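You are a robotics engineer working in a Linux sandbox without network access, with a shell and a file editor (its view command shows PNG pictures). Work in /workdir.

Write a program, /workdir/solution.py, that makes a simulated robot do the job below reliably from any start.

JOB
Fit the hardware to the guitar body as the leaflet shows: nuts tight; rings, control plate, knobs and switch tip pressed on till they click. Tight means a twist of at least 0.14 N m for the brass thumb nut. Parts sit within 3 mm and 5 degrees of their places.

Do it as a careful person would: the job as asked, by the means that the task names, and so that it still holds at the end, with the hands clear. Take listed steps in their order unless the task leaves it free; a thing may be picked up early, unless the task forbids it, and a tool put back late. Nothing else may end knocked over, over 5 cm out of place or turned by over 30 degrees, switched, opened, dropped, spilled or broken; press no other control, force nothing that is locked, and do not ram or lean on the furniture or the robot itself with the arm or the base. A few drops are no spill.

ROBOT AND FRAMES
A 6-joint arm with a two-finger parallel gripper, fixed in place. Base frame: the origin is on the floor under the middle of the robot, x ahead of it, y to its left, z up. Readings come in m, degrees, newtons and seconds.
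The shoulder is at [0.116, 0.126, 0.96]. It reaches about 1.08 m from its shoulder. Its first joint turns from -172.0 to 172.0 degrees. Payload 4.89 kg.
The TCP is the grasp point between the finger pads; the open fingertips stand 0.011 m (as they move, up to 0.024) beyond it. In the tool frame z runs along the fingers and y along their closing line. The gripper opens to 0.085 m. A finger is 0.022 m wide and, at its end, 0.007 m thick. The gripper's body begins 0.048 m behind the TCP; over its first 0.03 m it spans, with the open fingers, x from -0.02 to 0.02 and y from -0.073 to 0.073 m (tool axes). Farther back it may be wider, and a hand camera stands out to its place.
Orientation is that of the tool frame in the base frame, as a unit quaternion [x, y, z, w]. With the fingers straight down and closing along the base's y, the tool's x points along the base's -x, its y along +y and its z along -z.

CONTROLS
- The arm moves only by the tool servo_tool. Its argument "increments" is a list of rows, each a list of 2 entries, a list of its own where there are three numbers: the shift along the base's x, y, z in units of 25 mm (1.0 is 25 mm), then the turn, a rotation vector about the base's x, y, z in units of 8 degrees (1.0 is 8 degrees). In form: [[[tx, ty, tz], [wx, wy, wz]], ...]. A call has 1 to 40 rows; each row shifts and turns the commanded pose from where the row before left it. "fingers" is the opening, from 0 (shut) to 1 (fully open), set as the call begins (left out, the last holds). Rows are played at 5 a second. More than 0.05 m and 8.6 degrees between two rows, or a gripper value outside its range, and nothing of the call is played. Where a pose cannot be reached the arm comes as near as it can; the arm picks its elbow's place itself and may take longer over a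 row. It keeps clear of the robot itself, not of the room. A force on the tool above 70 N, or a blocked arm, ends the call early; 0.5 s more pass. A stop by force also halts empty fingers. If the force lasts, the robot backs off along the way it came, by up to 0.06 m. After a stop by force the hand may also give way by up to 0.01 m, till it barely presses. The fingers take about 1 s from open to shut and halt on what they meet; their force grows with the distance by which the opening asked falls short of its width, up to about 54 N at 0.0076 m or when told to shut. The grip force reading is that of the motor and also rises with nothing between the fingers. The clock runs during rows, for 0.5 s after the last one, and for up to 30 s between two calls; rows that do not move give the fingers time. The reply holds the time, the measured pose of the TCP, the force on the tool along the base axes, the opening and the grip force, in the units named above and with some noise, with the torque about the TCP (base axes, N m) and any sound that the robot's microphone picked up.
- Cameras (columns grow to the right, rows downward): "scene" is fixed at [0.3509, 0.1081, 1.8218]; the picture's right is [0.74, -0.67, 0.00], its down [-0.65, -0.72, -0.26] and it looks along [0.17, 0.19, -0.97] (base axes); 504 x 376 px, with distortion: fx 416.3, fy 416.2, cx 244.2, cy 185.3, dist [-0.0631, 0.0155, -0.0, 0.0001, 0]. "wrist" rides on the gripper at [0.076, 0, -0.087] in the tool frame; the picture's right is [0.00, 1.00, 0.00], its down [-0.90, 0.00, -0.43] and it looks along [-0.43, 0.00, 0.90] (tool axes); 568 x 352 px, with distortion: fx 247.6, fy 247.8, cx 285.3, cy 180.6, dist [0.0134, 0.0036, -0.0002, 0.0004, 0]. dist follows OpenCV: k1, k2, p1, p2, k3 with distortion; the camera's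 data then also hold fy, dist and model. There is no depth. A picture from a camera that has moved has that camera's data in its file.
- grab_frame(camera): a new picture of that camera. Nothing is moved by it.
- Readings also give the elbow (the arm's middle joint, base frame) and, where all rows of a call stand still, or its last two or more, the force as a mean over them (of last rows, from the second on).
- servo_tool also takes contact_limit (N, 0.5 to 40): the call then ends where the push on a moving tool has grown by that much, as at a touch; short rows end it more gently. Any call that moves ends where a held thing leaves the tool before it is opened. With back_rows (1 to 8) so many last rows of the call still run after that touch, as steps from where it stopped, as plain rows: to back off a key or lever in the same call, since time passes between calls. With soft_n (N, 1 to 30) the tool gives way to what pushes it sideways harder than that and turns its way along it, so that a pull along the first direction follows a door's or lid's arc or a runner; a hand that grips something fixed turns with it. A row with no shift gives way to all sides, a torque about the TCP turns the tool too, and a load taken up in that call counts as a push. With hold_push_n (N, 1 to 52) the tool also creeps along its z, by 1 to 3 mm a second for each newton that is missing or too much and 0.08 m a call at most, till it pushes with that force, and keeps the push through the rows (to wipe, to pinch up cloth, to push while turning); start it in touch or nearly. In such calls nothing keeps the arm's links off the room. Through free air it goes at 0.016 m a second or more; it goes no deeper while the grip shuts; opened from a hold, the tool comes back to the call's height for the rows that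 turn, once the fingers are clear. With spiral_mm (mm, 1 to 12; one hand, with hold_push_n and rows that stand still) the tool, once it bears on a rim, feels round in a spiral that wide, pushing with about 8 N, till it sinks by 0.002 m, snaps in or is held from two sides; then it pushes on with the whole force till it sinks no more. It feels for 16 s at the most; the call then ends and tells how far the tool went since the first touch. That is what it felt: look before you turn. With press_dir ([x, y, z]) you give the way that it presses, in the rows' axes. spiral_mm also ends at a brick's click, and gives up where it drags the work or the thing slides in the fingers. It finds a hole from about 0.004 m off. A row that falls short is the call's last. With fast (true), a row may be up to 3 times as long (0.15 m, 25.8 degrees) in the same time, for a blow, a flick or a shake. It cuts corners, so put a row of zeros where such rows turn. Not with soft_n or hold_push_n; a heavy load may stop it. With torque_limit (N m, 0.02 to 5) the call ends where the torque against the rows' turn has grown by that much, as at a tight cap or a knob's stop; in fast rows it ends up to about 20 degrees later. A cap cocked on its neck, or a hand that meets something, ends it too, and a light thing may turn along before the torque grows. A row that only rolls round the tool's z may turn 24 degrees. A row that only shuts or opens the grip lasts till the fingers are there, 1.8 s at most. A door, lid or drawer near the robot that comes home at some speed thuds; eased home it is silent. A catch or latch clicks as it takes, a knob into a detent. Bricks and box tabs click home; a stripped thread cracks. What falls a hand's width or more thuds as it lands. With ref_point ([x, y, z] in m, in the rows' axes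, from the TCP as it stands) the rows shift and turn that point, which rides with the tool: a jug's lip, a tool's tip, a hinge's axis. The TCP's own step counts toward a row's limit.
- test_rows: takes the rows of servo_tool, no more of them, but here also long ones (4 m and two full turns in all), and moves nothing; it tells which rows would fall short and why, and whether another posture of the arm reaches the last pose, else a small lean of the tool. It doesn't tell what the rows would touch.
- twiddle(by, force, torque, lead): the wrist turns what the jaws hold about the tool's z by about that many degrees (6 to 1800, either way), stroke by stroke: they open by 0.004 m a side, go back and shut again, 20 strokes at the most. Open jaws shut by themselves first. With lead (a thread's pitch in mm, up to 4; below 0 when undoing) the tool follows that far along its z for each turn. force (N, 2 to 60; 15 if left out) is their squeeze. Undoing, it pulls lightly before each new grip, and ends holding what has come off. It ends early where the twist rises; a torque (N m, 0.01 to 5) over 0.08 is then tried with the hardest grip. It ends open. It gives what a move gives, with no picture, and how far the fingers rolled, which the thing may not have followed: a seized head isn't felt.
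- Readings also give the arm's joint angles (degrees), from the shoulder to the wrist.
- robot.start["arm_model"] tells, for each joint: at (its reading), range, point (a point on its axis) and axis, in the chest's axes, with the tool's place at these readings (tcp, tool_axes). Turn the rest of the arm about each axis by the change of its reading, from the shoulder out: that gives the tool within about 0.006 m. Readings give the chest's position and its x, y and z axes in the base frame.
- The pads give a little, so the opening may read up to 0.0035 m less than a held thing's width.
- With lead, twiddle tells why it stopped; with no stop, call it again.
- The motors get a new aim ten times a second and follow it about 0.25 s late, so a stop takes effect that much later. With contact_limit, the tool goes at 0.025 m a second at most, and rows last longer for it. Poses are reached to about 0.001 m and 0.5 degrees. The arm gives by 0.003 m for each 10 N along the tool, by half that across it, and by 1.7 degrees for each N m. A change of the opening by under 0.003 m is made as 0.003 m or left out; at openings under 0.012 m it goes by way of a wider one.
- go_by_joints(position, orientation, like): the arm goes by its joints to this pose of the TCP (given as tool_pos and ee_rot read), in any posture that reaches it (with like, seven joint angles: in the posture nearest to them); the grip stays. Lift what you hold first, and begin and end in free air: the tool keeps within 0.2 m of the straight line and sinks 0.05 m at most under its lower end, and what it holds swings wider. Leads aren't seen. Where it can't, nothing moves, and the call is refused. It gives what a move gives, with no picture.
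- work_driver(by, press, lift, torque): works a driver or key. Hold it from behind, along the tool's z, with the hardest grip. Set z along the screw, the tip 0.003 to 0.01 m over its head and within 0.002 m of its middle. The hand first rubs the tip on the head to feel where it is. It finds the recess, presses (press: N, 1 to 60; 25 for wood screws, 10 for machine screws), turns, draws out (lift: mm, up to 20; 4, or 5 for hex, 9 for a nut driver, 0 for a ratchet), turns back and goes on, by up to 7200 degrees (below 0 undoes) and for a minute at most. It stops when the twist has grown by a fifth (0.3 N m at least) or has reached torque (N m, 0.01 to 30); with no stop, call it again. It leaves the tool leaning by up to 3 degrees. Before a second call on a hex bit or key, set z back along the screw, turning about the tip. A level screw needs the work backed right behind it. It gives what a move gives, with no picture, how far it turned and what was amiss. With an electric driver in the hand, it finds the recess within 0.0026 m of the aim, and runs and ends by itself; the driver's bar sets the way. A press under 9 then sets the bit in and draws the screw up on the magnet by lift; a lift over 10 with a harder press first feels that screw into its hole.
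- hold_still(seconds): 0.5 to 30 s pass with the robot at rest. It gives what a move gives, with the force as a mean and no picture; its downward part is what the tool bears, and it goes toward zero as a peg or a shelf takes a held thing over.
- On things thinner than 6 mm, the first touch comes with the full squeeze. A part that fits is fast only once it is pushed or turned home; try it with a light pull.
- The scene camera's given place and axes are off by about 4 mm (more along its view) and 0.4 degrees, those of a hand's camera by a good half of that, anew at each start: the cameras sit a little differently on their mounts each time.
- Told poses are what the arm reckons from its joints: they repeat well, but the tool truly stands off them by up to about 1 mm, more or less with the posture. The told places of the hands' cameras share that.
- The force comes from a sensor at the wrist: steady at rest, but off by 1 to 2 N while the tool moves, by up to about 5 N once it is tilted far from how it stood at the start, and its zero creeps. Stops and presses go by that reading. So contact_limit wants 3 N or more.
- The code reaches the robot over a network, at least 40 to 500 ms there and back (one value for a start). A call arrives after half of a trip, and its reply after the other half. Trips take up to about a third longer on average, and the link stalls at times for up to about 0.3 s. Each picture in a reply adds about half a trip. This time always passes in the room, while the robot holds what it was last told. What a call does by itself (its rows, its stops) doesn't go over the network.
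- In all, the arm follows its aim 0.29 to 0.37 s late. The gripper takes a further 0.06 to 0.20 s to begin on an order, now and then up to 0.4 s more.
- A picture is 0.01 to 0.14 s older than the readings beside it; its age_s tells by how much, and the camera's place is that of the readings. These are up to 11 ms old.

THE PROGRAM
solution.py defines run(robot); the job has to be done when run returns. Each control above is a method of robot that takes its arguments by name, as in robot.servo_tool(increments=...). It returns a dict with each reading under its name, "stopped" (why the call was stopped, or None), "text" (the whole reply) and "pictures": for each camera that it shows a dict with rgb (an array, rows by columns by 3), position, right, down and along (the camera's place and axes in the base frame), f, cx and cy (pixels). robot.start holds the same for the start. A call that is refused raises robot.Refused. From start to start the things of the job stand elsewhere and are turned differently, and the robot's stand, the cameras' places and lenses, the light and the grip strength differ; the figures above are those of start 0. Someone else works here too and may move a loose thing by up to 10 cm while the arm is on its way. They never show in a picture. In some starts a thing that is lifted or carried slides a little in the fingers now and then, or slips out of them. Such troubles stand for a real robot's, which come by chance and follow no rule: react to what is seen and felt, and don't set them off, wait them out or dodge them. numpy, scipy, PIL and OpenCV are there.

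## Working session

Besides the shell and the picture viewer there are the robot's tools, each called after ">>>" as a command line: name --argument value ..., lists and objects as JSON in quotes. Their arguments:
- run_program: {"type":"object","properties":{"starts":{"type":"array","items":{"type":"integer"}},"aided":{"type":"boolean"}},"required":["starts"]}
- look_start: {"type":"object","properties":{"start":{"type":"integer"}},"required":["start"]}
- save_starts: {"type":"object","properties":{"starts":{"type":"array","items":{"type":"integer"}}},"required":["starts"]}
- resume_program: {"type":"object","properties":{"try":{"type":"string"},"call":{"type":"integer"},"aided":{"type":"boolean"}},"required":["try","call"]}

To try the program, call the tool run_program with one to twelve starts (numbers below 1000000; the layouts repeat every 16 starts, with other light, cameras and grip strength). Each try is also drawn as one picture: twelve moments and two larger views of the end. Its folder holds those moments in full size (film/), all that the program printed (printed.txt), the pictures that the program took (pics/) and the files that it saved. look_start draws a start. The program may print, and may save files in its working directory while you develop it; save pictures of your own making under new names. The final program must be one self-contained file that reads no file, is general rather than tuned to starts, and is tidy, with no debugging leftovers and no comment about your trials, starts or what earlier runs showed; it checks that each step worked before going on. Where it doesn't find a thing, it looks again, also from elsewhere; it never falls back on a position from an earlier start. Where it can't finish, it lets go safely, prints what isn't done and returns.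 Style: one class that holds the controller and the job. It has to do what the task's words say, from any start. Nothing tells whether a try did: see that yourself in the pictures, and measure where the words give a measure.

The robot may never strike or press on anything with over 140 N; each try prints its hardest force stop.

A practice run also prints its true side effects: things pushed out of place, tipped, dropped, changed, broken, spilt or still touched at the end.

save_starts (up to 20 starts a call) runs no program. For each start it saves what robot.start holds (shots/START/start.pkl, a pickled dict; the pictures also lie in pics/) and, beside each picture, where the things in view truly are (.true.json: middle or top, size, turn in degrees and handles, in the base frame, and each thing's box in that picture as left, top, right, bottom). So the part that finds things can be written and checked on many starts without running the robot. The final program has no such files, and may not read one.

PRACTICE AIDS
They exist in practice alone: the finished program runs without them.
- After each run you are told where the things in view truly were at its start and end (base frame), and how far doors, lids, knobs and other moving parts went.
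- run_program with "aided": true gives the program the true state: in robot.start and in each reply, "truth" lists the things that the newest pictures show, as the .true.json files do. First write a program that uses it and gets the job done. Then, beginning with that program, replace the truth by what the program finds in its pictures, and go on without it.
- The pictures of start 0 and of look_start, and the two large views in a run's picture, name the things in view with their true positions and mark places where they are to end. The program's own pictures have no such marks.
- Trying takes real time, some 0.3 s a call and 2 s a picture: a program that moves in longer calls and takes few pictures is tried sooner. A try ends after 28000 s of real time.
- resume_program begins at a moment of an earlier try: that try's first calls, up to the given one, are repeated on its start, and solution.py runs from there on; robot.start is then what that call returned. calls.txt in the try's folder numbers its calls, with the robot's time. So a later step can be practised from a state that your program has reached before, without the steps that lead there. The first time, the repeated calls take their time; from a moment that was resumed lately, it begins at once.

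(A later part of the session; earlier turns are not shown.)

```bash
cd /workdir; ls; ls dev; wc -l src/*.py solution.py
```

```text
dev
log.txt
pics
runs
shots
solution.py
src
start0
a.png
all_a.pkl
all_b.pkl
b.png
base.py
bench.py
bodyfit.pkl
brief.sh
build.sh
cache_0.pkl
cache_1.pkl
cache_10.pkl
cache_11.pkl
cache_12.pkl
cache_13.pkl
cache_14.pkl
cache_15.pkl
cache_2.pkl
cache_3.pkl
cache_4.pkl
cache_5.pkl
cache_6.pkl
cache_7.pkl
cache_8.pkl
cache_9.pkl
colstat.py
core0.py
data.py
ed.py
fake.py
fitbody.py
fitparts.py
fitsmall.py
grid.py
ins.py
k.txt
lib.py
log.txt
mos.py
mos0.png
mos1.png
o1.txt
o2.txt
runs.py
small_a.pkl
small_b.pkl
solution_017.py
spot0.pkl
spot1.pkl
spot10.pkl
spot11.pkl
spot12.pkl
spot13.pkl
spot14.pkl
spot15.pkl
spot2.pkl
spot3.pkl
spot4.pkl
spot5.pkl
spot6.pkl
spot7.pkl
spot8.pkl
spot9.pkl
src_v0
src_v1
t1.py
t2.py
t3.py
t4.py
t5.py
t6.py
t7.py
t8.py
t_guitar.py
t_plan.py
t_search.py
t_show.py
t_spot.py
t_tip.py
tr.py
x_collect.py
x_debug.py
x_manip.py
x_step.py
   441 src/a_geom.py
   267 src/b_vision.py
   280 src/c_arm.py
   277 src/d_find.py
   157 src/d_grasp.py
   248 src/d_job.py
  1670 solution.py
  3340 total
```

```bash
cd /workdir; cat src/a_geom.py src/b_vision.py
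```

```text
"""Fit the hardware to a guitar body in the order of the leaflet.

Everything is found by fitting simple solid models to the pictures of the hand camera. Poses
are 4 x 4 matrices in metres; the models are written in millimetres, each standing on z = 0.
"""
from functools import cache
from itertools import product
from types import SimpleNamespace as Record

import cv2
import numpy as np
from scipy.interpolate import CubicSpline
from scipy.ndimage import map_coordinates, maximum_filter
from scipy.spatial.transform import Rotation

MM = 1e-3
X, Y, Z = np.eye(3)

# The tone of each paint on a level face, against that of the table, and how far it may stray.
PAINT = {name: k for k, name in enumerate("black brass cream hole maple mat paper red steel walnut".split())}
PAINTS = np.float32([(-0.17, -0.34, -1.2, 0.07, 0.08, 0.6), (0.07, 0.68, 0.0, 0.12, 0.25, 0.6),
                     (-0.13, -0.14, 0.3, 0.04, 0.06, 0.45), (-0.1, -0.15, -1.8, 0.4, 0.5, 0.8),
                     (-0.03, 0.01, 0.22, 0.04, 0.06, 0.4), (-0.25, -0.35, -0.3, 0.04, 0.06, 0.4),
                     (-0.16, -0.27, 0.3, 0.05, 0.06, 0.5), (0.34, -0.03, -0.43, 0.13, 0.15, 0.5),
                     (-0.17, -0.27, 0.25, 0.05, 0.06, 0.5), (0.1, -0.09, -0.65, 0.07, 0.12, 0.4)])


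# ---------------------------------------------------------------- geometry

def pose(axes=np.eye(3), origin=(0, 0, 0)):
    T = np.eye(4)
    T[:3, :3], T[:3, 3] = axes, origin
    return T


def shift(x=0.0, y=0.0, z=0.0):
    return pose(origin=(x, y, z))


def turn(axis, degrees, about=np.zeros(3)):
    R = cv2.Rodrigues(np.asarray(axis, float) * np.radians(degrees))[0]
    return pose(R, about - R @ about)


def nudge(step):
    return pose(cv2.Rodrigues(np.asarray(step[3:6], float))[0], step[:3])


def inverse(T):
    return pose(T[:3, :3].T, -T[:3, :3].T @ T[:3, 3])


def apply(T, points):
    return points @ T[:3, :3].T + T[:3, 3]


def length(v):
    return np.linalg.norm(v, axis=-1)


def dot(a, b):
    return (a * b).sum(-1)


def unit(v):
    return v / np.maximum(length(v), 1e-12)[..., None]


def angle(a, b):
    return np.degrees(np.arccos(np.clip(dot(unit(a), unit(b)), -1, 1)))


def align(a, b, about=np.zeros(3)):
    """The least turn that takes direction a to direction b."""
    axis = np.cross(a, b)
    if length(axis) < 1e-9:
        axis = np.cross(a, X if abs(a[0]) < 0.9 else Y)
    return turn(unit(axis), angle(a, b), about)


def rotation_between(A, B):
    return Rotation.from_matrix(B[:3, :3] @ A[:3, :3].T).as_rotvec(degrees=True)


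def heading(degrees):
    a = np.radians(degrees)
    return np.stack([np.cos(a), np.sin(a), 0 * a], -1)


def yaw_of(T):
    return np.degrees(np.arctan2(T[1, 0], T[0, 0]))


# ---------------------------------------------------------------- solid models

def block(x, y, half_x, half_y, low, high, paint=None, edges=1.0, filled=True):
    """A box. `edges` is the trust in its edges, or in its lower and its upper ones; if not filled it is only a drawing."""
    return Record(round=False, middle=np.array([x, y, (low + high) / 2]) * MM, paint=paint,
                  half=np.array([half_x, half_y, (high - low) / 2]) * MM, edges=np.ones(2) * edges, filled=filled)


def disc(x, y, radius, low, high, paint=None, edges=1.0, filled=True):
    solid = block(x, y, radius, radius, low, high, paint, edges, filled)
    solid.round = True
    return solid


def spaced(half, step):
    count = max(1, round(2 * half / step))
    return (np.arange(count) + 0.5) / count * 2 * half - half


def circle(radius, step):
    count = max(8, round(2 * np.pi * radius / step))
    return heading(np.arange(count) * 360 / count)


def edge_samples(solid, step):
    """Points on the edges of a solid as rows of (point, tangent, trust)."""
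    half, rows = solid.half, []
    levels = {-half[2], half[2]}
    if solid.round:
        rows = [(d * half[0] + z * Z, np.cross(Z, d)) for z in levels for d in circle(half[0], step * 0.6)]
    else:
        for along, first, second in ((0, 1, 2), (1, 0, 2), (2, 0, 1)):
            if half[along] > 0.7 * MM:
                for a, b, c in product(spaced(half[along] - 0.6 * MM, step), {-half[first], half[first]},
                                       {-half[second], half[second]}):
                    point = np.zeros(3)
                    point[[along, first, second]] = a, b, c
                    rows.append((point, np.eye(3)[along]))
    return [[*(solid.middle + p), *t, solid.edges[int(p[2] > 0)]] for p, t in rows if solid.edges[int(p[2] > 0)]]


def face_samples(solid, step, inset):
    """Points on the faces of a solid as rows of (point, normal)."""
    half, rows = solid.half, []
    inner = np.maximum(half - inset, 1e-5)
    for normal, first, second in ((2, 0, 1), (0, 1, 2), (1, 0, 2))[:1 if solid.round or not half[2] else 3]:
        for sign, a, b in product((-1, 1), spaced(inner[first], step), spaced(inner[second], step)):
            if not solid.round or np.hypot(a, b) <= inner[0]:
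                point = np.zeros(3)
                point[[normal, first, second]] = sign * half[normal], a, b
                rows.append((point, sign * np.eye(3)[normal]))
    if solid.round:
        rows += [(d * half[0] + z * Z, d) for d in circle(half[0], step) for z in spaced(inner[2], step)]
    return np.array([[*(solid.middle + p), *n] for p, n in rows])


def bulk(solids):
    """Solids packed into arrays, for distances and lines of sight."""
    return Record(middle=np.array([s.middle for s in solids]), half=np.array([s.half for s in solids]),
                  round=np.array([s.round for s in solids]), slabs=[])


def distance(body, points):
    """Signed distance from points to a bulk, in its own frame."""
    away = np.abs(points[:, None] - body.middle)
    over = away - body.half
    if body.round.any():
        over[:, body.round, 0] = np.hypot(away[:, body.round, 0], away[:, body.round, 1]) - body.half[body.round, 0]
        over[:, body.round, 1] = -1.0
    gap = (length(np.maximum(over, 0)) + np.minimum(over.max(2), 0)).min(1)
    for outline, top in body.slabs:
        over = np.stack([outline(points), points[:, 2] - top], 1)
        gap = np.minimum(gap, length(np.maximum(over, 0)) + np.minimum(over.max(1), 0))
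    return gap


def hidden(body, eye, points, grow):
    """Which points the bulk, grown by a margin, hides from the eye."""
    half = body.half + grow
    ray = (points - eye)[:, None] + 1e-12
    start = eye - body.middle
    first, second = (-half - start) / ray, (half - start) / ray
    enter, leave = np.minimum(first, second), np.maximum(first, second)
    if body.round.any():
        flat, start = ray[..., :2], start[body.round, :2]
        a, b = (flat ** 2).sum(2), (flat * start).sum(2)
        square = b * b - a * ((start ** 2).sum(1) - half[body.round, 0] ** 2)
        root = np.sqrt(np.maximum(square, 0))
        enter[:, body.round, 0] = np.where(square > 0, (-b - root) / a, np.inf)
        leave[:, body.round, 0] = (-b + root) / a
    enter, leave = np.maximum(enter.max(2), 0), np.minimum(leave.min(2), 1)
    covered = ((enter < leave) & (half > 0).all(1)).any(1)
    for outline, top in body.slabs:
        below = np.flatnonzero(points[:, 2] < top - MM)
        covered[below] |= outline(eye + ray[below, 0] * (top - eye[2]) / ray[below, 0, 2:]) < grow
    return covered


def model(solids, step=2.5 * MM):
    """What the eye and the hand need to know of a thing that is made of these solids."""
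    filled = [s for s in solids if s.filled]
    shape = bulk(filled)
    edges = np.array([row for s in solids for row in edge_samples(s, step)])
    shape.edges = edges[distance(shape, edges[:, :3]) > -0.2 * MM]
    shape.posts = [s for s in solids if s.round and s.edges.any() and s.half[2] > 3 * MM]
    faces, shape.paints = [], []
    for solid in (s for s in solids if s.paint):
        rows = face_samples(solid, step * 1.3, 1.2 * MM)
        others = [s for s in solids if s is not solid and (s.filled or s.paint and solid.filled)]
        if others:
            keep = distance(bulk(others), rows[:, :3] + rows[:, 3:] * 0.1 * MM) > (MM if solid.filled else 0)
            rows = rows[keep]
        faces += list(rows)
        shape.paints += [PAINT[solid.paint]] * len(rows)
    shape.faces, shape.paints = np.array(faces), np.array(shape.paints, int)
    shape.skin = np.vstack([skin(s, 2 * step) for s in filled])
    shape.low, shape.high = shape.skin.min(0), shape.skin.max(0)
    shape.centre = (shape.low + shape.high) / 2
    shape.radius = length(shape.high - shape.centre)
    return shape


def skin(solid, step):
    """Points all over a solid, its corners included."""
    if solid.round:
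        levels = np.linspace(-1, 1, int(2 * solid.half[2] / step) + 2) * solid.half[2]
        points = [d * solid.half[0] + z * Z for d in circle(solid.half[0], step * 0.6) for z in levels]
        return solid.middle + np.array(points + [-solid.half[2] * Z, solid.half[2] * Z])
    grid = np.array(list(product(*(np.linspace(-1, 1, int(2 * h / step) + 2) for h in solid.half))))
    return solid.middle + grid[np.abs(grid).max(1) > 0.999] * solid.half


def hole(x, y, radius, z):
    return disc(x, y, radius, z, z, "hole", filled=False)


def part_model(solids, grips, rests, spins, step=2.5 * MM):
    """A part. `grips` are the (axis, box) across which it can be pinched, `rests` its directions
    that can point up, the usual ones first, and `spins` its turns about z that change nothing."""
    shape = model(solids, step)
    shape.grips, shape.rests, shape.spins, shape.is_round = grips, unit(np.array(rests)), spins, len(spins) > 2
    shape.ups = np.array([turn(Z, spin)[:3, :3] @ up for up in shape.rests for spin in spins])
    shape.doubts = np.repeat([0.0, 0.02, 0.05, 0.05, 0.05][:len(rests)], len(spins))
    return shape


def pickup_model(wood):
    return part_model([block(0, 0, 18, 35, 0, 24, wood, 0.7), block(0, 0, 17, 34, 24, 25.5, wood, 0)]
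                      + [block(x, 0, 1.5, 28, 25.8, 25.8, "steel", filled=False) for x in (-8, 8)],
                      [(axis, block(0, 0, 18, 35, 0, 24)) for axis in (X, Y)], (Z, X, Y, -Z), HALF_TURNS)


def guitar_model():
    """The body; its top is z = 0, x runs to the neck and the controls lie on the side of -y."""
    rim = np.array([
        (161.8, -28.2), (157.7, -50.0), (152.4, -69.5), (141.4, -87.9), (120.6, -96.5), (90.5, -99.4),
        (70.5, -96.8), (50.5, -93.1), (30.8, -97.8), (11.0, -109.9), (-18.8, -124.8), (-49.3, -132.0),
        (-79.5, -135.8), (-109.7, -131.6), (-140.2, -119.1), (-164.3, -95.9), (-175.2, -64.7),
        (-177.6, -30.0), (-173.8, 5.0), (-166.6, 39.8), (-156.5, 71.5), (-139.4, 99.9), (-109.4, 121.8),
        (-74.5, 132.6), (-39.0, 126.7), (-8.9, 114.4), (21.4, 101.5), (50.5, 90.0), (80.5, 95.1),
        (110.5, 103.0), (140.5, 106.9), (163.1, 99.6), (177.8, 75.5), (173.4, 49.8), (168.1, 27.2)]) * MM
    run = np.r_[0, np.cumsum(length(np.diff(rim, axis=0)))]
    curve, along = CubicSpline(run, rim), np.linspace(0, run[-1], 160)
    cavities = np.array([(-10, 0, 18.6, 35.7), (63.8, 0, 18.5, 35.7), (-66.1, -96, 46.7, 10.8), (134, 0, 27, 28.1)])
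    posts = [solid for side in (-1, 1) for solid in (
        disc(-62, 37 * side, 7.85, 0, 4), disc(-62, 37 * side, 2.25, 4, 18, edges=0),
        disc(-110, 41 * side, 6.9, 0, 2), disc(-110, 41 * side, 3, 2, 25, edges=0))]
    shape = model([block(*cavity, 0, 0, filled=False) for cavity in cavities] + posts, 3.5 * MM)
    edges = shape.edges
    on_post = distance(shape, edges[:, :3]) < MM
    edges = edges[(edges[:, 0] < 160 * MM) & ~(on_post & (edges[:, 2] < MM))]
    flat = np.zeros((len(along), 1))
    shape.rim = np.hstack([curve(along), flat])
    shape.edges = np.vstack([edges, np.hstack([shape.rim, unit(curve(along, 1)), flat, flat + 0.6])])
    shape.centre, shape.radius = np.zeros(3), 0.2
    shape.low, shape.high = shape.rim.min(0) - Z, shape.rim.max(0) + shape.high[2] * Z

    inside = np.zeros((600, 600), np.uint8)
    cv2.fillPoly(inside, [np.round(shape.rim[:, :2] / MM + 300).astype(np.int32)], 1)
    field = (cv2.distanceTransform(1 - inside, cv2.DIST_L2, 5) - cv2.distanceTransform(inside, cv2.DIST_L2, 5)) * MM

    def outline(points):
        return map_coordinates(field, points[:, 1::-1].T / MM + 300, order=1, mode="nearest")

    def top_face(points):
        beside = (abs(points[:, None, :2] - cavities[:, :2] * MM) - cavities[:, 2:] * MM).max(2).min(1)
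        return np.maximum(outline(points), -beside)

    shape.outline, shape.slabs = outline, [(top_face, 0.0), (outline, -CAVITY_DEPTH)]
    faces = face_samples(block(0, 0, 180, 140, -1, 0), 0.02, 0)
    shape.faces = faces[(faces[:, 5] > 0) & (top_face(faces) < -6 * MM)]
    shape.paints = np.full(len(shape.faces), PAINT["red"])
    return shape


def finger_reach(opening):
    """How far the fingertips stand beyond the TCP; they swing forward as they shut."""
    return np.sqrt(0.0575 ** 2 - (opening / 2 - 0.0057) ** 2) - 0.033


def hand_solids(opening, swell=0.0):
    """The pads first, then the rest of the fingers and the gripper's body, in the tool frame."""
    gap, tip = opening / 2 / MM, finger_reach(opening) / MM
    layers = ((11 + swell, 0, 7.2 + swell, 37.5, 0), (8, 0, 13, 38, 17), (13.5, 2, 22, 52, 36))
    fingers = [block(0, side * (gap + (inner + outer) / 2), half, (outer - inner) / 2, tip - back, tip - front)
               for half, inner, outer, back, front in layers for side in (-1, 1)]
    links = [block(0, side * (gap + 16), 19.5, 16, tip - 75, tip - 46) for side in (-1, 1)]
    return fingers + links + [block(0, 0, 20, max(gap + 32, 64), -100, -50), disc(0, 0, 44, -110, -74),
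                              disc(0, 0, 50, -170, -110)]


@cache
def hand_skin(millimetres):
    """Points all over the hand at an opening, and the room that each of them needs."""
    solids = hand_solids(millimetres * MM, 1.0)
    skins = [skin(solid, (5 if k < 2 else 12) * MM) for k, solid in enumerate(solids)]
    margins = [np.full(len(points), (0.4, 1.0, 3.0)[min(k // 2, 2)] * MM) for k, points in enumerate(skins)]
    return np.vstack(skins), np.concatenate(margins)


ATTITUDES = np.array([turn(heading(towards), lean) @ turn(Z, spin) @ turn(Y, 180) for spin in range(0, 360, 15)
                      for lean, towards in [(0, 0), *product((10, 20, 30, 40), range(0, 360, 30))]])
GUITAR_HEIGHT = 40 * MM
CAVITY_DEPTH = 12 * MM
MAT_HEIGHT = 9 * MM
MAT_OFFSET = 0.31
FLOORS = (0.0, MAT_HEIGHT, GUITAR_HEIGHT - CAVITY_DEPTH, GUITAR_HEIGHT)
GUITAR = guitar_model()
MAT = model([block(0, 0, 80, 130, 0, 9, "mat")], 9 * MM)
LEAFLET = model([block(0, 161, 210, 161, -3, 0, "paper")], 15 * MM)
LEAFLET_FOOT = model([block(0, 96, 212, 98, 0, 20)], 0.1)
LEAFLET_LEAN = turn(X, 55)
HALF_TURNS, ANY_TURN = (0, 180), range(0, 360, 15)
SHAPES = {
    "walnut pickup": pickup_model("walnut"),
    "maple pickup": pickup_model("maple"),
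    "ring": part_model([block(x, 0, 2.5, 44, 0, 8.8, "cream", 0) for x in (-21.5, 21.5)]
                       + [block(0, y, 19, 4, 0, 8.8, "cream", 0) for y in (-40, 40)]
< truncated lines 332-430 >
...ft(x * MM, y * MM) @ turn(Z, yaw), entry=entry * MM, rest=rest * MM,
                  seat=seat * MM, press=press and np.array(press) * MM, part=None, done=False)


SLOTS = [slot("walnut pickup", -10, 0, 0, -12, -12), slot("maple pickup", 63.8, 0, 0, -12, -12),
         *(slot("ring", x, 0, 13.5, 2, 0, press=(8.8, 41)) for x in (-10, 63.8)),
         slot("tailpiece", -110, 0, 25, 2, 2), slot("bridge", -62, 0, 18, 4, 4),
         *(slot("nut", -110, y, 25, 19.8, 14) for y in (-41, 41)),
         slot("control plate", -66.1, -96, 0, -6, -11, -90, press=(13, 16)),
         slot("switch tip", -30.1, -96, 19, 10.5, 5, press=(18.7, 0)),
         *(slot("knob", x, -96, 16.5, 6.7, 5, press=(16, 0)) for x in (-102.1, -66.1))]
PLATE = [slot.name for slot in SLOTS].index("control plate")


# ---------------------------------------------------------------- pictures

def make_view(picture):
    """A picture with its camera; `told` is the camera's pose as the robot gives it."""
    axes = Rotation.from_matrix(np.stack([picture[k] for k in ("right", "down", "along")], 1)).as_matrix()
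    told = pose(axes, picture["position"])
    return Record(told=told, pose=told, image=cv2.GaussianBlur(np.float32(picture["rgb"]), (0, 0), 0.6),
                  focal=np.array([picture["f"], picture.get("fy", picture["f"])]),
                  middle=np.array([picture["cx"], picture["cy"]]),
                  lens=np.asarray(picture.get("dist", np.zeros(5)), float), hand=[], table=None)


def to_pixels(view, points):
    """Pixels of points that are given in the camera's frame."""
    flat = points[..., :2] / np.maximum(points[..., 2:], MM)
    x, y = flat[..., 0], flat[..., 1]
    k1, k2, p1, p2, k3 = view.lens
    r = np.minimum(x * x + y * y, 3.0)
    bent = np.stack([x * k + 2 * p1 * x * y + p2 * (r + 2 * x * x),
                     y * k + p1 * (r + 2 * y * y) + 2 * p2 * x * y], -1)
    return bent * view.focal + view.middle


def project(view, points):
    return to_pixels(view, apply(inverse(view.pose), points))


def sample(image, pixels, how=cv2.INTER_LINEAR):
    grid = np.float32(pixels).reshape(len(pixels), -1, 2)
    values = cv2.remap(image, grid[..., 0], grid[..., 1], how, borderMode=cv2.BORDER_REPLICATE)
    return values.reshape(pixels.shape[:-1] + image.shape[2:])


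def in_sight(view, points, things):
    """Which points the view shows; `things` are the (shape, pose) that may be in the way."""
    pixels = project(view, points)
    seen = ((pixels > 3) & (pixels < np.array(view.image.shape[1::-1]) - 4)).all(1)
    for (shape, T), grow in [(t, 0.6 * MM) for t in view.hand] + [(t, -0.1 * MM) for t in things]:
        if seen.any():
            back = inverse(T)
            seen[seen] = ~hidden(shape, apply(back, view.pose[:3, 3]), apply(back, points[seen]), grow)
    return seen


def edges_from(shape, eye):
    """The edges of a shape with the flanks of its round solids, as seen from a point in its frame."""
    rows = [shape.edges]
    for post in shape.posts:
        to_eye = (eye - post.middle) * [1, 1, 0]
        lean = min(post.half[0] / max(length(to_eye), 1e-6), 1.0)
        for side, z in product((-1, 1), spaced(post.half[2] - MM, 1.5 * MM)):
            out = unit(to_eye) * lean + side * np.cross(Z, unit(to_eye)) * np.sqrt(1 - lean ** 2)
            rows.append([[*(post.middle + out * post.half[0] + z * Z), *Z, post.edges.mean() * (lean < 0.3)]])
    return np.vstack(rows)


def outline_in(view, shape, T, others):
    """The edge points of a shape that a view shows: world points, pixels, normals and trust."""
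    rows = edges_from(shape, apply(inverse(T), view.pose[:3, 3]))
    rows = rows[in_sight(view, apply(T, rows[:, :3]), [(shape, T), *others])]
    points = apply(T, rows[:, :3])
    pixels = project(view, points)
    run = project(view, points + rows[:, 3:6] @ T[:3, :3].T * 1e-4) - pixels
    scale = view.focal[0] * 1e-4 / length(points - view.pose[:3, 3])
    tangents = unit(run)
    normals = tangents[:, ::-1] * [1, -1]
    apart = pixels[None] - pixels[:, None]
    across, along = np.abs((apart * normals[:, None]).sum(2)), np.abs((apart * tangents[:, None]).sum(2))
    crowded = ((across > 0.7) & (across < 2.2) & (along < 2.5) & (np.abs(tangents @ tangents.T) > 0.97)).any(1)
    return points, pixels, normals, rows[:, 6] * np.minimum(length(run) / scale, 1) * np.where(crowded, 0.4, 1)


def find_edges(view, pixels, normals, reach):
    """Along each normal, how far off the likeliest edge is and how clear it is, from 0 to 1."""
    steps = np.arange(-reach - 1.5, reach + 1.6, 0.5)
    tangents = normals[:, ::-1] * [-1, 1]
    grid = (pixels[:, None, None] + steps[:, None, None] * normals[:, None, None]
            + np.array([-1, 0, 1])[:, None] * tangents[:, None, None])
    patch = sample(view.image, grid, cv2.INTER_CUBIC)
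    profile = patch.mean(2)
    slope = length(profile[:, 2:] - profile[:, :-2])
    skew = length(patch[:, 1:-1, 2] - patch[:, 1:-1, 0]) / 2
    contrast = np.maximum(slope - skew, 0) / (length(profile[:, 1:-1]) + 40)
    peaks = (slope[:, 1:-1] >= slope[:, 2:]) & (slope[:, 1:-1] > slope[:, :-2])
    clear = (contrast / (contrast + 0.03))[:, 1:-1] * peaks
    best, row = np.argmax(clear * np.exp(-0.5 * (steps[2:-2] / reach) ** 2), 1), np.arange(len(pixels))
    before, at, after = (slope[row, best + k] for k in range(3))
    fine = np.clip(0.5 * (before - after) / np.minimum(before - 2 * at + after, -1e-6), -0.5, 0.5)
    return steps[2:-2][best] + 0.5 * fine, clear[row, best]


def pixel_slopes(view, points, normals, about, axes):
    """How pixels move along their normals as points shift along and turn about these axes."""
    moves = [np.broadcast_to(a, points.shape) for a in axes.T] + [np.cross(a, points - about) for a in axes.T]
    moved = project(view, points + np.array(moves) * 1e-5) - project(view, points)
    return (moved * normals).sum(2).T / 1e-5


def fit(shape, start, views, freedom, reaches, others=(), axes=np.eye(3), mount=None):
    """Move a shape from `start` till its edges lie on those of the views.

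    `freedom` is how far (mm, degrees) it may be off along and about `axes`. With `mount`, the
    place of the camera on the hand is fitted too, and kept in that record.
    """
    spread = np.r_[np.array(freedom[:3]) * MM, np.radians(freedom[3:])]
    if mount:
        spread = np.r_[spread, [5 * MM] * 3, np.radians([0.6] * 3)]
    state, T = np.zeros(len(spread)), start
    frame = pose(axes, apply(start, shape.centre))
    for reach in reaches:
        slopes, offsets, trusts = [], [], []
        for view in views:
            points, pixels, normals, trust = outline_in(view, shape, T, others)
            if len(points) < 4:
                continue
            offset, clear = find_edges(view, pixels, normals, reach)
            slope = pixel_slopes(view, points, normals, apply(T, shape.centre), axes)
            if mount:
                slope = np.hstack([slope, -pixel_slopes(view, points, normals, view.pose[:3, 3], view.pose[:3, :3])])
            slopes.append(slope * spread)
            offsets.append(offset)
            trusts.append(trust * clear ** 2)
        if not slopes:
            break
        slope, offset, trust = np.vstack(slopes), np.concatenate(offsets), np.concatenate(trusts)
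        step = np.zeros(len(spread))
        for _ in range(5):
            weight = trust / (1 + ((offset - slope @ step) / (0.35 * reach)) ** 2) / (0.7 * reach) ** 2
            step = np.linalg.solve(slope.T @ (slope * weight[:, None]) + np.eye(len(spread)),
                                   slope.T @ (weight * offset) - state)
        state += step
        T = frame @ nudge(state * spread) @ inverse(frame) @ start
        if mount:
            mount.pose = mount.pose @ nudge((step * spread)[6:])
            for view in views:
                view.pose = view.told @ mount.pose
    return T


def tone(rgb):
    """Colours as the logarithms of red over green, green over blue, and green."""
    return np.log(np.maximum(rgb, 0) + 4) @ np.float32([[1, 0, 0], [-1, 1, 1], [0, -1, 0]])


def likeness(tones, paints, upward=1.0):
    """How well tones, taken against that of the table, suit these paints; side faces are darker and vary more."""
    side = 1 - np.clip(upward, 0, 1)[..., None]
    off = (tones - PAINTS[paints, :3] - side * np.float32([0.04, 0.08, -0.75])) / PAINTS[paints, 3:] / (1 + 0.7 * side)
    return 1 / (1 + dot(off, off) / 4) ** 2


def edge_match(shape, T, views, others=(), share=0.0):
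    """How well the views bear out the edges of a shape at T, from 0 to 1; at least this share of them should show."""
    found, sought = 0.0, 3.0
    for view in views:
        _, pixels, normals, trust = outline_in(view, shape, T, others)
        if len(pixels):
            offset, clear = find_edges(view, pixels, normals, 1.5)
            found += trust @ (clear * np.exp(-0.5 * (offset / 0.8) ** 2))
            sought += trust.sum()
    return found / max(sought, share * shape.edges[:, 6].sum())


def paint_match(shape, T, views, others=()):
    """How well the views bear out its paints, from 0 to 1. A hole has to be darker than the face around it."""
    points, normals = apply(T, shape.faces[:, :3]), shape.faces[:, 3:] @ T[:3, :3].T
    found, sought = np.zeros((2, len(PAINTS)))
    for view in views:
        seen = dot(unit(view.pose[:3, 3] - points), normals) > 0.35
        seen &= (shape.paints != PAINT["steel"]) | (normals[:, 2] > 0.5)
        seen[seen] = in_sight(view, points[seen] + normals[seen] * 0.2 * MM, [(shape, T), *others])
        if seen.any():
            paints, facing = shape.paints[seen], normals[seen]
            tones = tone(sample(view.image, project(view, points[seen]))) - view.table
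            suits, weights = likeness(tones, paints, facing[:, 2]), np.clip(facing[:, 2], 0.3, 1)
            holes = paints == PAINT["hole"]
            around = ~holes & (facing @ facing[np.argmax(holes)] > 0.9)
            if around.any():
                suits[holes] = np.clip((np.median(tones[around, 2]) - tones[holes, 2]) / 0.6, 0, 1)
                weights[holes] = 3.0
            found += np.bincount(paints, suits * weights, len(PAINTS))
            sought += np.bincount(paints, weights, len(PAINTS))
    if not sought.any():
        return 0.0
    return np.exp(np.average(np.log(found / np.maximum(sought, 1e-9) + 0.03), weights=sought ** 0.3))


def score(shape, T, views, others=(), share=0.0):
    return edge_match(shape, T, views, others, share) * (0.15 + paint_match(shape, T, views, others))


# ---------------------------------------------------------------- searching

def chart(views, frame, half, cell, others=()):
    """Evidence on a grid of level planes: for a height, maps of edges in 8 directions and of each paint."""
    x, y = np.meshgrid(*(np.arange(-h, h, cell) for h in half))
    flat = np.stack([x, y, 0 * x], -1)
    sides = np.float32(heading(np.arange(8) * 22.5))

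    @cache
    def layer(level):
        points = apply(frame, flat + level * 2 * cell * Z)
        total, count = np.zeros((8 + len(PAINTS),) + x.shape, np.float32), np.zeros(x.shape, np.float32)
        for view in views:
            coarse = points[2::4, 2::4]
            seen = in_sight(view, coarse.reshape(-1, 3), others).reshape(coarse.shape[:2])
            if not seen.any():
                continue
            seen = cv2.resize(np.float32(seen), x.shape[::-1]) ** 2
            blur = 0.4 * cell * view.focal[0] / length(view.pose[:3, 3] - coarse).min()
            image = sample(cv2.GaussianBlur(view.image, (0, 0), blur), project(view, points))
            down, right = np.gradient(image, axis=(0, 1))
            slopes = np.array([length(right * a + down * b) for a, b, _ in sides])
            contrast = np.maximum(slopes - np.roll(slopes, 4, 0), 0) / (length(image) + 40)
            tones = tone(image) - view.table
            total += seen * np.array([*(contrast / (contrast + 0.03)), *(likeness(tones, p) for p in PAINT.values())])
            count += seen
        return total / np.maximum(count, 0.7)

    return Record(layer=layer, frame=frame, cell=cell, points=flat)


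def stencil(shape, rest, cell):
    """The edges and paints of a resting shape that show from above, as rows of (point, channel, weight)."""
    back = inverse(rest)

    def shown(points):
        return sum(~hidden(shape, apply(back, 0.3 * Z + 0.08 * side), points, -0.1 * MM)
                   for side in heading(np.arange(4) * 90.0 + 45)) >= 3

    edges = edges_from(shape, apply(back, Z))
    tangents = edges[:, 3:6] @ rest[:3, :3].T
    flanks = np.arange(len(edges)) >= len(shape.edges)
    keep = (shown(edges[:, :3]) | flanks) & (abs(tangents[:, 2]) < 0.85) & (edges[:, 6] > 0)
    top = (shape.faces[:, 3:] @ rest[2, :3] > 0.5) & shown(shape.faces[:, :3] + shape.faces[:, 3:] * 0.2 * MM)
    keep, top = (np.flatnonzero(k)[::1 + k.sum() // most] for k, most in ((keep, 70), (top, 45)))
    weights = np.bincount(shape.paints[top], minlength=len(PAINTS))[shape.paints[top]] ** -0.6
    return Record(edges=apply(rest, edges[keep, :3]), trusts=edges[keep, 6] / edges[keep, 6].sum(),
                  normals=np.degrees(np.arctan2(tangents[keep, 1], tangents[keep, 0])) + 90,
                  faces=apply(rest, shape.faces[top, :3]), paints=shape.paints[top],
                  weights=weights / max(weights.sum(), 1e-9))


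def search(maps, shape, rest, floors, spins, count):
    """The likeliest poses of a shape that rests in a given way; `floors` maps heights to where they are."""
    marks, (rows, columns) = stencil(shape, rest, maps.cell), maps.points.shape[:2]

    def gather(points, channels, weights):
        total = np.zeros((rows, columns), np.float32)
        for (x, y, level), channel, weight in zip(np.int32(np.round(points / maps.cell / [1, 1, 2])), channels, weights):
            total[max(-y, 0):rows - max(y, 0), max(-x, 0):columns - max(x, 0)] += np.float32(weight) * maps.layer(
                level)[channel, max(y, 0):rows + min(y, 0), max(x, 0):columns + min(x, 0)]
        return total

    poses = [shift(z=height) @ turn(Z, spin) for height in floors if np.any(floors[height]) for spin in spins]
    best, which = np.zeros((rows, columns), np.float32), np.zeros((rows, columns), int)
    for k, T in enumerate(poses):
        edges = gather(apply(T, marks.edges), np.int32(np.round((marks.normals + yaw_of(T)) / 22.5)) % 8, marks.trusts)
        value = edges * (0.15 + gather(apply(T, marks.faces), 8 + marks.paints, marks.weights)) * floors[T[2, 3]]
        which[value > best] = k
        best = np.maximum(best, value)
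    peaks = np.argwhere((best == maximum_filter(best, int(8 * MM / maps.cell) + 3)) & (best > 0.02))
    peaks = sorted(map(tuple, peaks), key=lambda peak: -best[peak])[:count]
    return [maps.frame @ shift(*maps.points[p]) @ poses[which[p]] @ rest for p in peaks]
```

```bash
cd /workdir; sed -n 325,441p src/a_geom.py
```

```text
LEAFLET_LEAN = turn(X, 55)
HALF_TURNS, ANY_TURN = (0, 180), range(0, 360, 15)
SHAPES = {
    "walnut pickup": pickup_model("walnut"),
    "maple pickup": pickup_model("maple"),
    "ring": part_model([block(x, 0, 2.5, 44, 0, 8.8, "cream", 0) for x in (-21.5, 21.5)]
                       + [block(0, y, 19, 4, 0, 8.8, "cream", 0) for y in (-40, 40)]
                       + [block(0, 0, 24, 44, 0, 8.8, filled=False), block(0, 0, 19, 36, 0, 8.8, filled=False)],
                       [(X, block(0, 0, 24, 44, 0, 8.8))] + [(Y, block(0, y, 19, 4, 0, 8.8)) for y in (-40, 40)],
                       (Z,), HALF_TURNS),
    "control plate": part_model([block(0, 0, 14.8, 54, 11, 13, "steel"), block(0, 0, 10, 46, 0, 11, edges=0),
                                 disc(0, 36, 5.7, 13, 14.2, "black"), disc(0, 36, 2, 14.2, 30, "black", 0.5)]
                                + [solid for y in (-36, 0) for solid in (
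                                    disc(0, y, 5.5, 13, 15, edges=0), disc(0, y, 3, 15, 28, edges=0.3))],
                                [(X, block(0, 0, 14.8, 54, 9.5, 13))],
                                [Z] + [(side * x, 0, z) for x, z in ((79, -62), (92, 40)) for side in (-1, 1)], (0,)),
    "tailpiece": part_model([block(0, 0, 8.9, 51.9, 0, 12, "black")]
                            + [hole(0, y, 3.55, z) for y in (-41, 41) for z in (0, 12)],
                            [(axis, block(0, 0, 8.9, 51.9, 0, 12)) for axis in (X, Z)], (Z, X, Y), HALF_TURNS),
    "bridge": part_model([block(0, 0, 7, 43.8, 0, 11, "steel")]
                         + [block(0, (k - 2.5) * 10.4, 2.8, 3.8, 11, 14, "brass", 0.4) for k in range(6)]
                         + [hole(0, y, 2.95, z) for y in (-37, 37) for z in (0, 11)],
                         [(X, block(0, 0, 7, 43.8, 0, 11)), (Z, block(0, 0, 2.8, 30, 0, 14))],
                         (Z, X, Y, -Z), HALF_TURNS),
    "nut": part_model([disc(0, 0, 5.2, 0, 2.7, edges=0.7), disc(0, 0, 9.3, 2.7, 13.2, "brass"),
                       *(disc(0, 0, 3.1, z, z, filled=False) for z in (0, 13.2))],
                      [(Y, block(0, 0, 0, 9.55, 3, 13)), (Z, block(0, 0, 4, 4, 0, 13))],
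                      (Z, X, -Z), ANY_TURN, 2 * MM),
    "knob": part_model([disc(0, 0, 9, 0, 8, "walnut", (0.7, 0)), disc(0, 0, 8.5, 8, 16, "walnut", (0, 1)),
                        disc(0, 0, 8.5, 16, 16, "maple", 0, False), hole(0, 0, 3.1, 0)],
                       [(Y, block(0, 0, 0, 9.1, 0, 16)), (Z, block(0, 0, 7, 7, 0, 16))],
                       (Z, X, -Z), ANY_TURN, 2 * MM),
    "switch tip": part_model([disc(0, 0, 6.1, 0, 17.4, "cream"), disc(0, 0, 4.8, 17.4, 18.5, "cream", 0.5),
                              hole(0, 0, 2, 0)],
                             [(Y, block(0, 0, 0, 6.1, 0, 17.4)), (Z, block(0, 0, 3.5, 3.5, 0, 18.5))],
                             (X, Z, -Z), ANY_TURN, 1.5 * MM),
}


def resting(shape, up):
    """The pose of a shape that lies on z = 0 over the origin, with its direction `up` pointing up."""
    T = align(up, Z) @ shift(*-shape.centre)
    return shift(z=-apply(T, shape.skin)[:, 2].min()) @ T


def levelled(shape, T):
    """The pose turned about its centre till the shape lies in the nearest of its rests."""
    up = shape.ups[np.argmax(shape.ups @ T[2, :3])]
    if shape.is_round and abs(up[2]) < 0.5:
        up = unit(T[2, :3] * [1, 1, 0])
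    return align(T[:3, :3] @ up, Z, apply(T, shape.centre)) @ T


def is_level(shape, T):
    return length(apply(levelled(shape, T), shape.skin) - apply(T, shape.skin)).max() < 1.5 * MM


def ranked(trials):
    """Trials, each a tuple that begins with a score, the best first."""
    return sorted(trials, key=lambda trial: -trial[0])


def best_of(trials):
    return ranked([*trials, (-1.0, None)])[0]


def grasp_table(shape):
    """Every way to pinch a part: tool poses in its frame, with widths, costs and families of like attitude."""
    poses, rows = [], []
    for across, box in shape.grips:
        inward, width = X if across[2] else -Z, 2 * box.half @ across
        frame = pose(np.stack([np.cross(across, inward), across, inward], 1), box.middle)
        half = abs(box.half @ frame[:3, :3])
        patch = np.array([(a, 0, b) for a in spaced(half[0], 2 * MM) for b in spaced(half[2], MM)])
        most = min(1.0, 0.022 / max(half) / 2) * len(patch)
        for pitch in (0,) if shape.is_round and across[2] else range(0, 360, 5):
            local = patch @ turn(Y, pitch)[:3, :3]
            tips = np.array(list(product(np.arange(-4, 5) * max(2.5 * MM, max(half) / 6), [0],
                                         local[:, 2].min() + np.arange(1.0, 34 + max(half) / MM) * MM)))
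            inside = tips[:, None] - local
            inside = np.minimum(0.011 - abs(inside[..., 0]), 0.018 - abs(inside[..., 2] - 0.018))
            hold = np.clip(inside / (3 * MM), 0, 1)
            firm = hold.sum(1) > 0.012 * most
            hold, tips, depths = hold[firm], tips[firm], inside[firm].max(1)
            lever = length(apply(frame, hold @ patch / hold.sum(1)[:, None]) - shape.centre)
            costs = 400 * lever + 100 * abs(tips[:, 0]) + 60 * width - 12 * np.log(np.minimum(hold.sum(1) / most, 0.8))
            for flip in (0, 180):
                tools = np.tile(turn(Z, flip), (len(tips), 1, 1))
                tools[:, :3, 3] = tips - finger_reach(width) * Z
                poses.append(frame @ turn(Y, pitch) @ tools)
                rows += [(width, depth, cost, len(poses)) for depth, cost in zip(depths, costs)]
    widths, depths, costs, families = np.transpose(rows)
    return Record(poses=np.concatenate(poses), widths=widths, depths=depths, costs=costs, families=families)


def regrasps(shape, up):
    """How many pinches it takes to bring a part upright that rests with its direction `up` pointing up."""
    if abs(up[2]) > 0.7:
        return 0 if up[2] > 0 else 2
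    return 1 if shape.is_round or any(abs(across @ up) + across[2] < 0.5 for across, _ in shape.grips) else 2


def slot(name, x, y, entry, rest, seat, yaw=0, press=None):
    """A part's place on the guitar. Its underside engages at the height `entry`, comes to lie at `rest`
    and ends at `seat`; `press` is the (height on the part, opening) for fingertips that press it home."""
    return Record(name=name, pose=shift(x * MM, y * MM) @ turn(Z, yaw), entry=entry * MM, rest=rest * MM,
                  seat=seat * MM, press=press and np.array(press) * MM, part=None, done=False)


SLOTS = [slot("walnut pickup", -10, 0, 0, -12, -12), slot("maple pickup", 63.8, 0, 0, -12, -12),
         *(slot("ring", x, 0, 13.5, 2, 0, press=(8.8, 41)) for x in (-10, 63.8)),
         slot("tailpiece", -110, 0, 25, 2, 2), slot("bridge", -62, 0, 18, 4, 4),
         *(slot("nut", -110, y, 25, 19.8, 14) for y in (-41, 41)),
         slot("control plate", -66.1, -96, 0, -6, -11, -90, press=(13, 16)),
         slot("switch tip", -30.1, -96, 19, 10.5, 5, press=(18.7, 0)),
         *(slot("knob", x, -96, 16.5, 6.7, 5, press=(16, 0)) for x in (-102.1, -66.1))]
PLATE = [slot.name for slot in SLOTS].index("control plate")
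```

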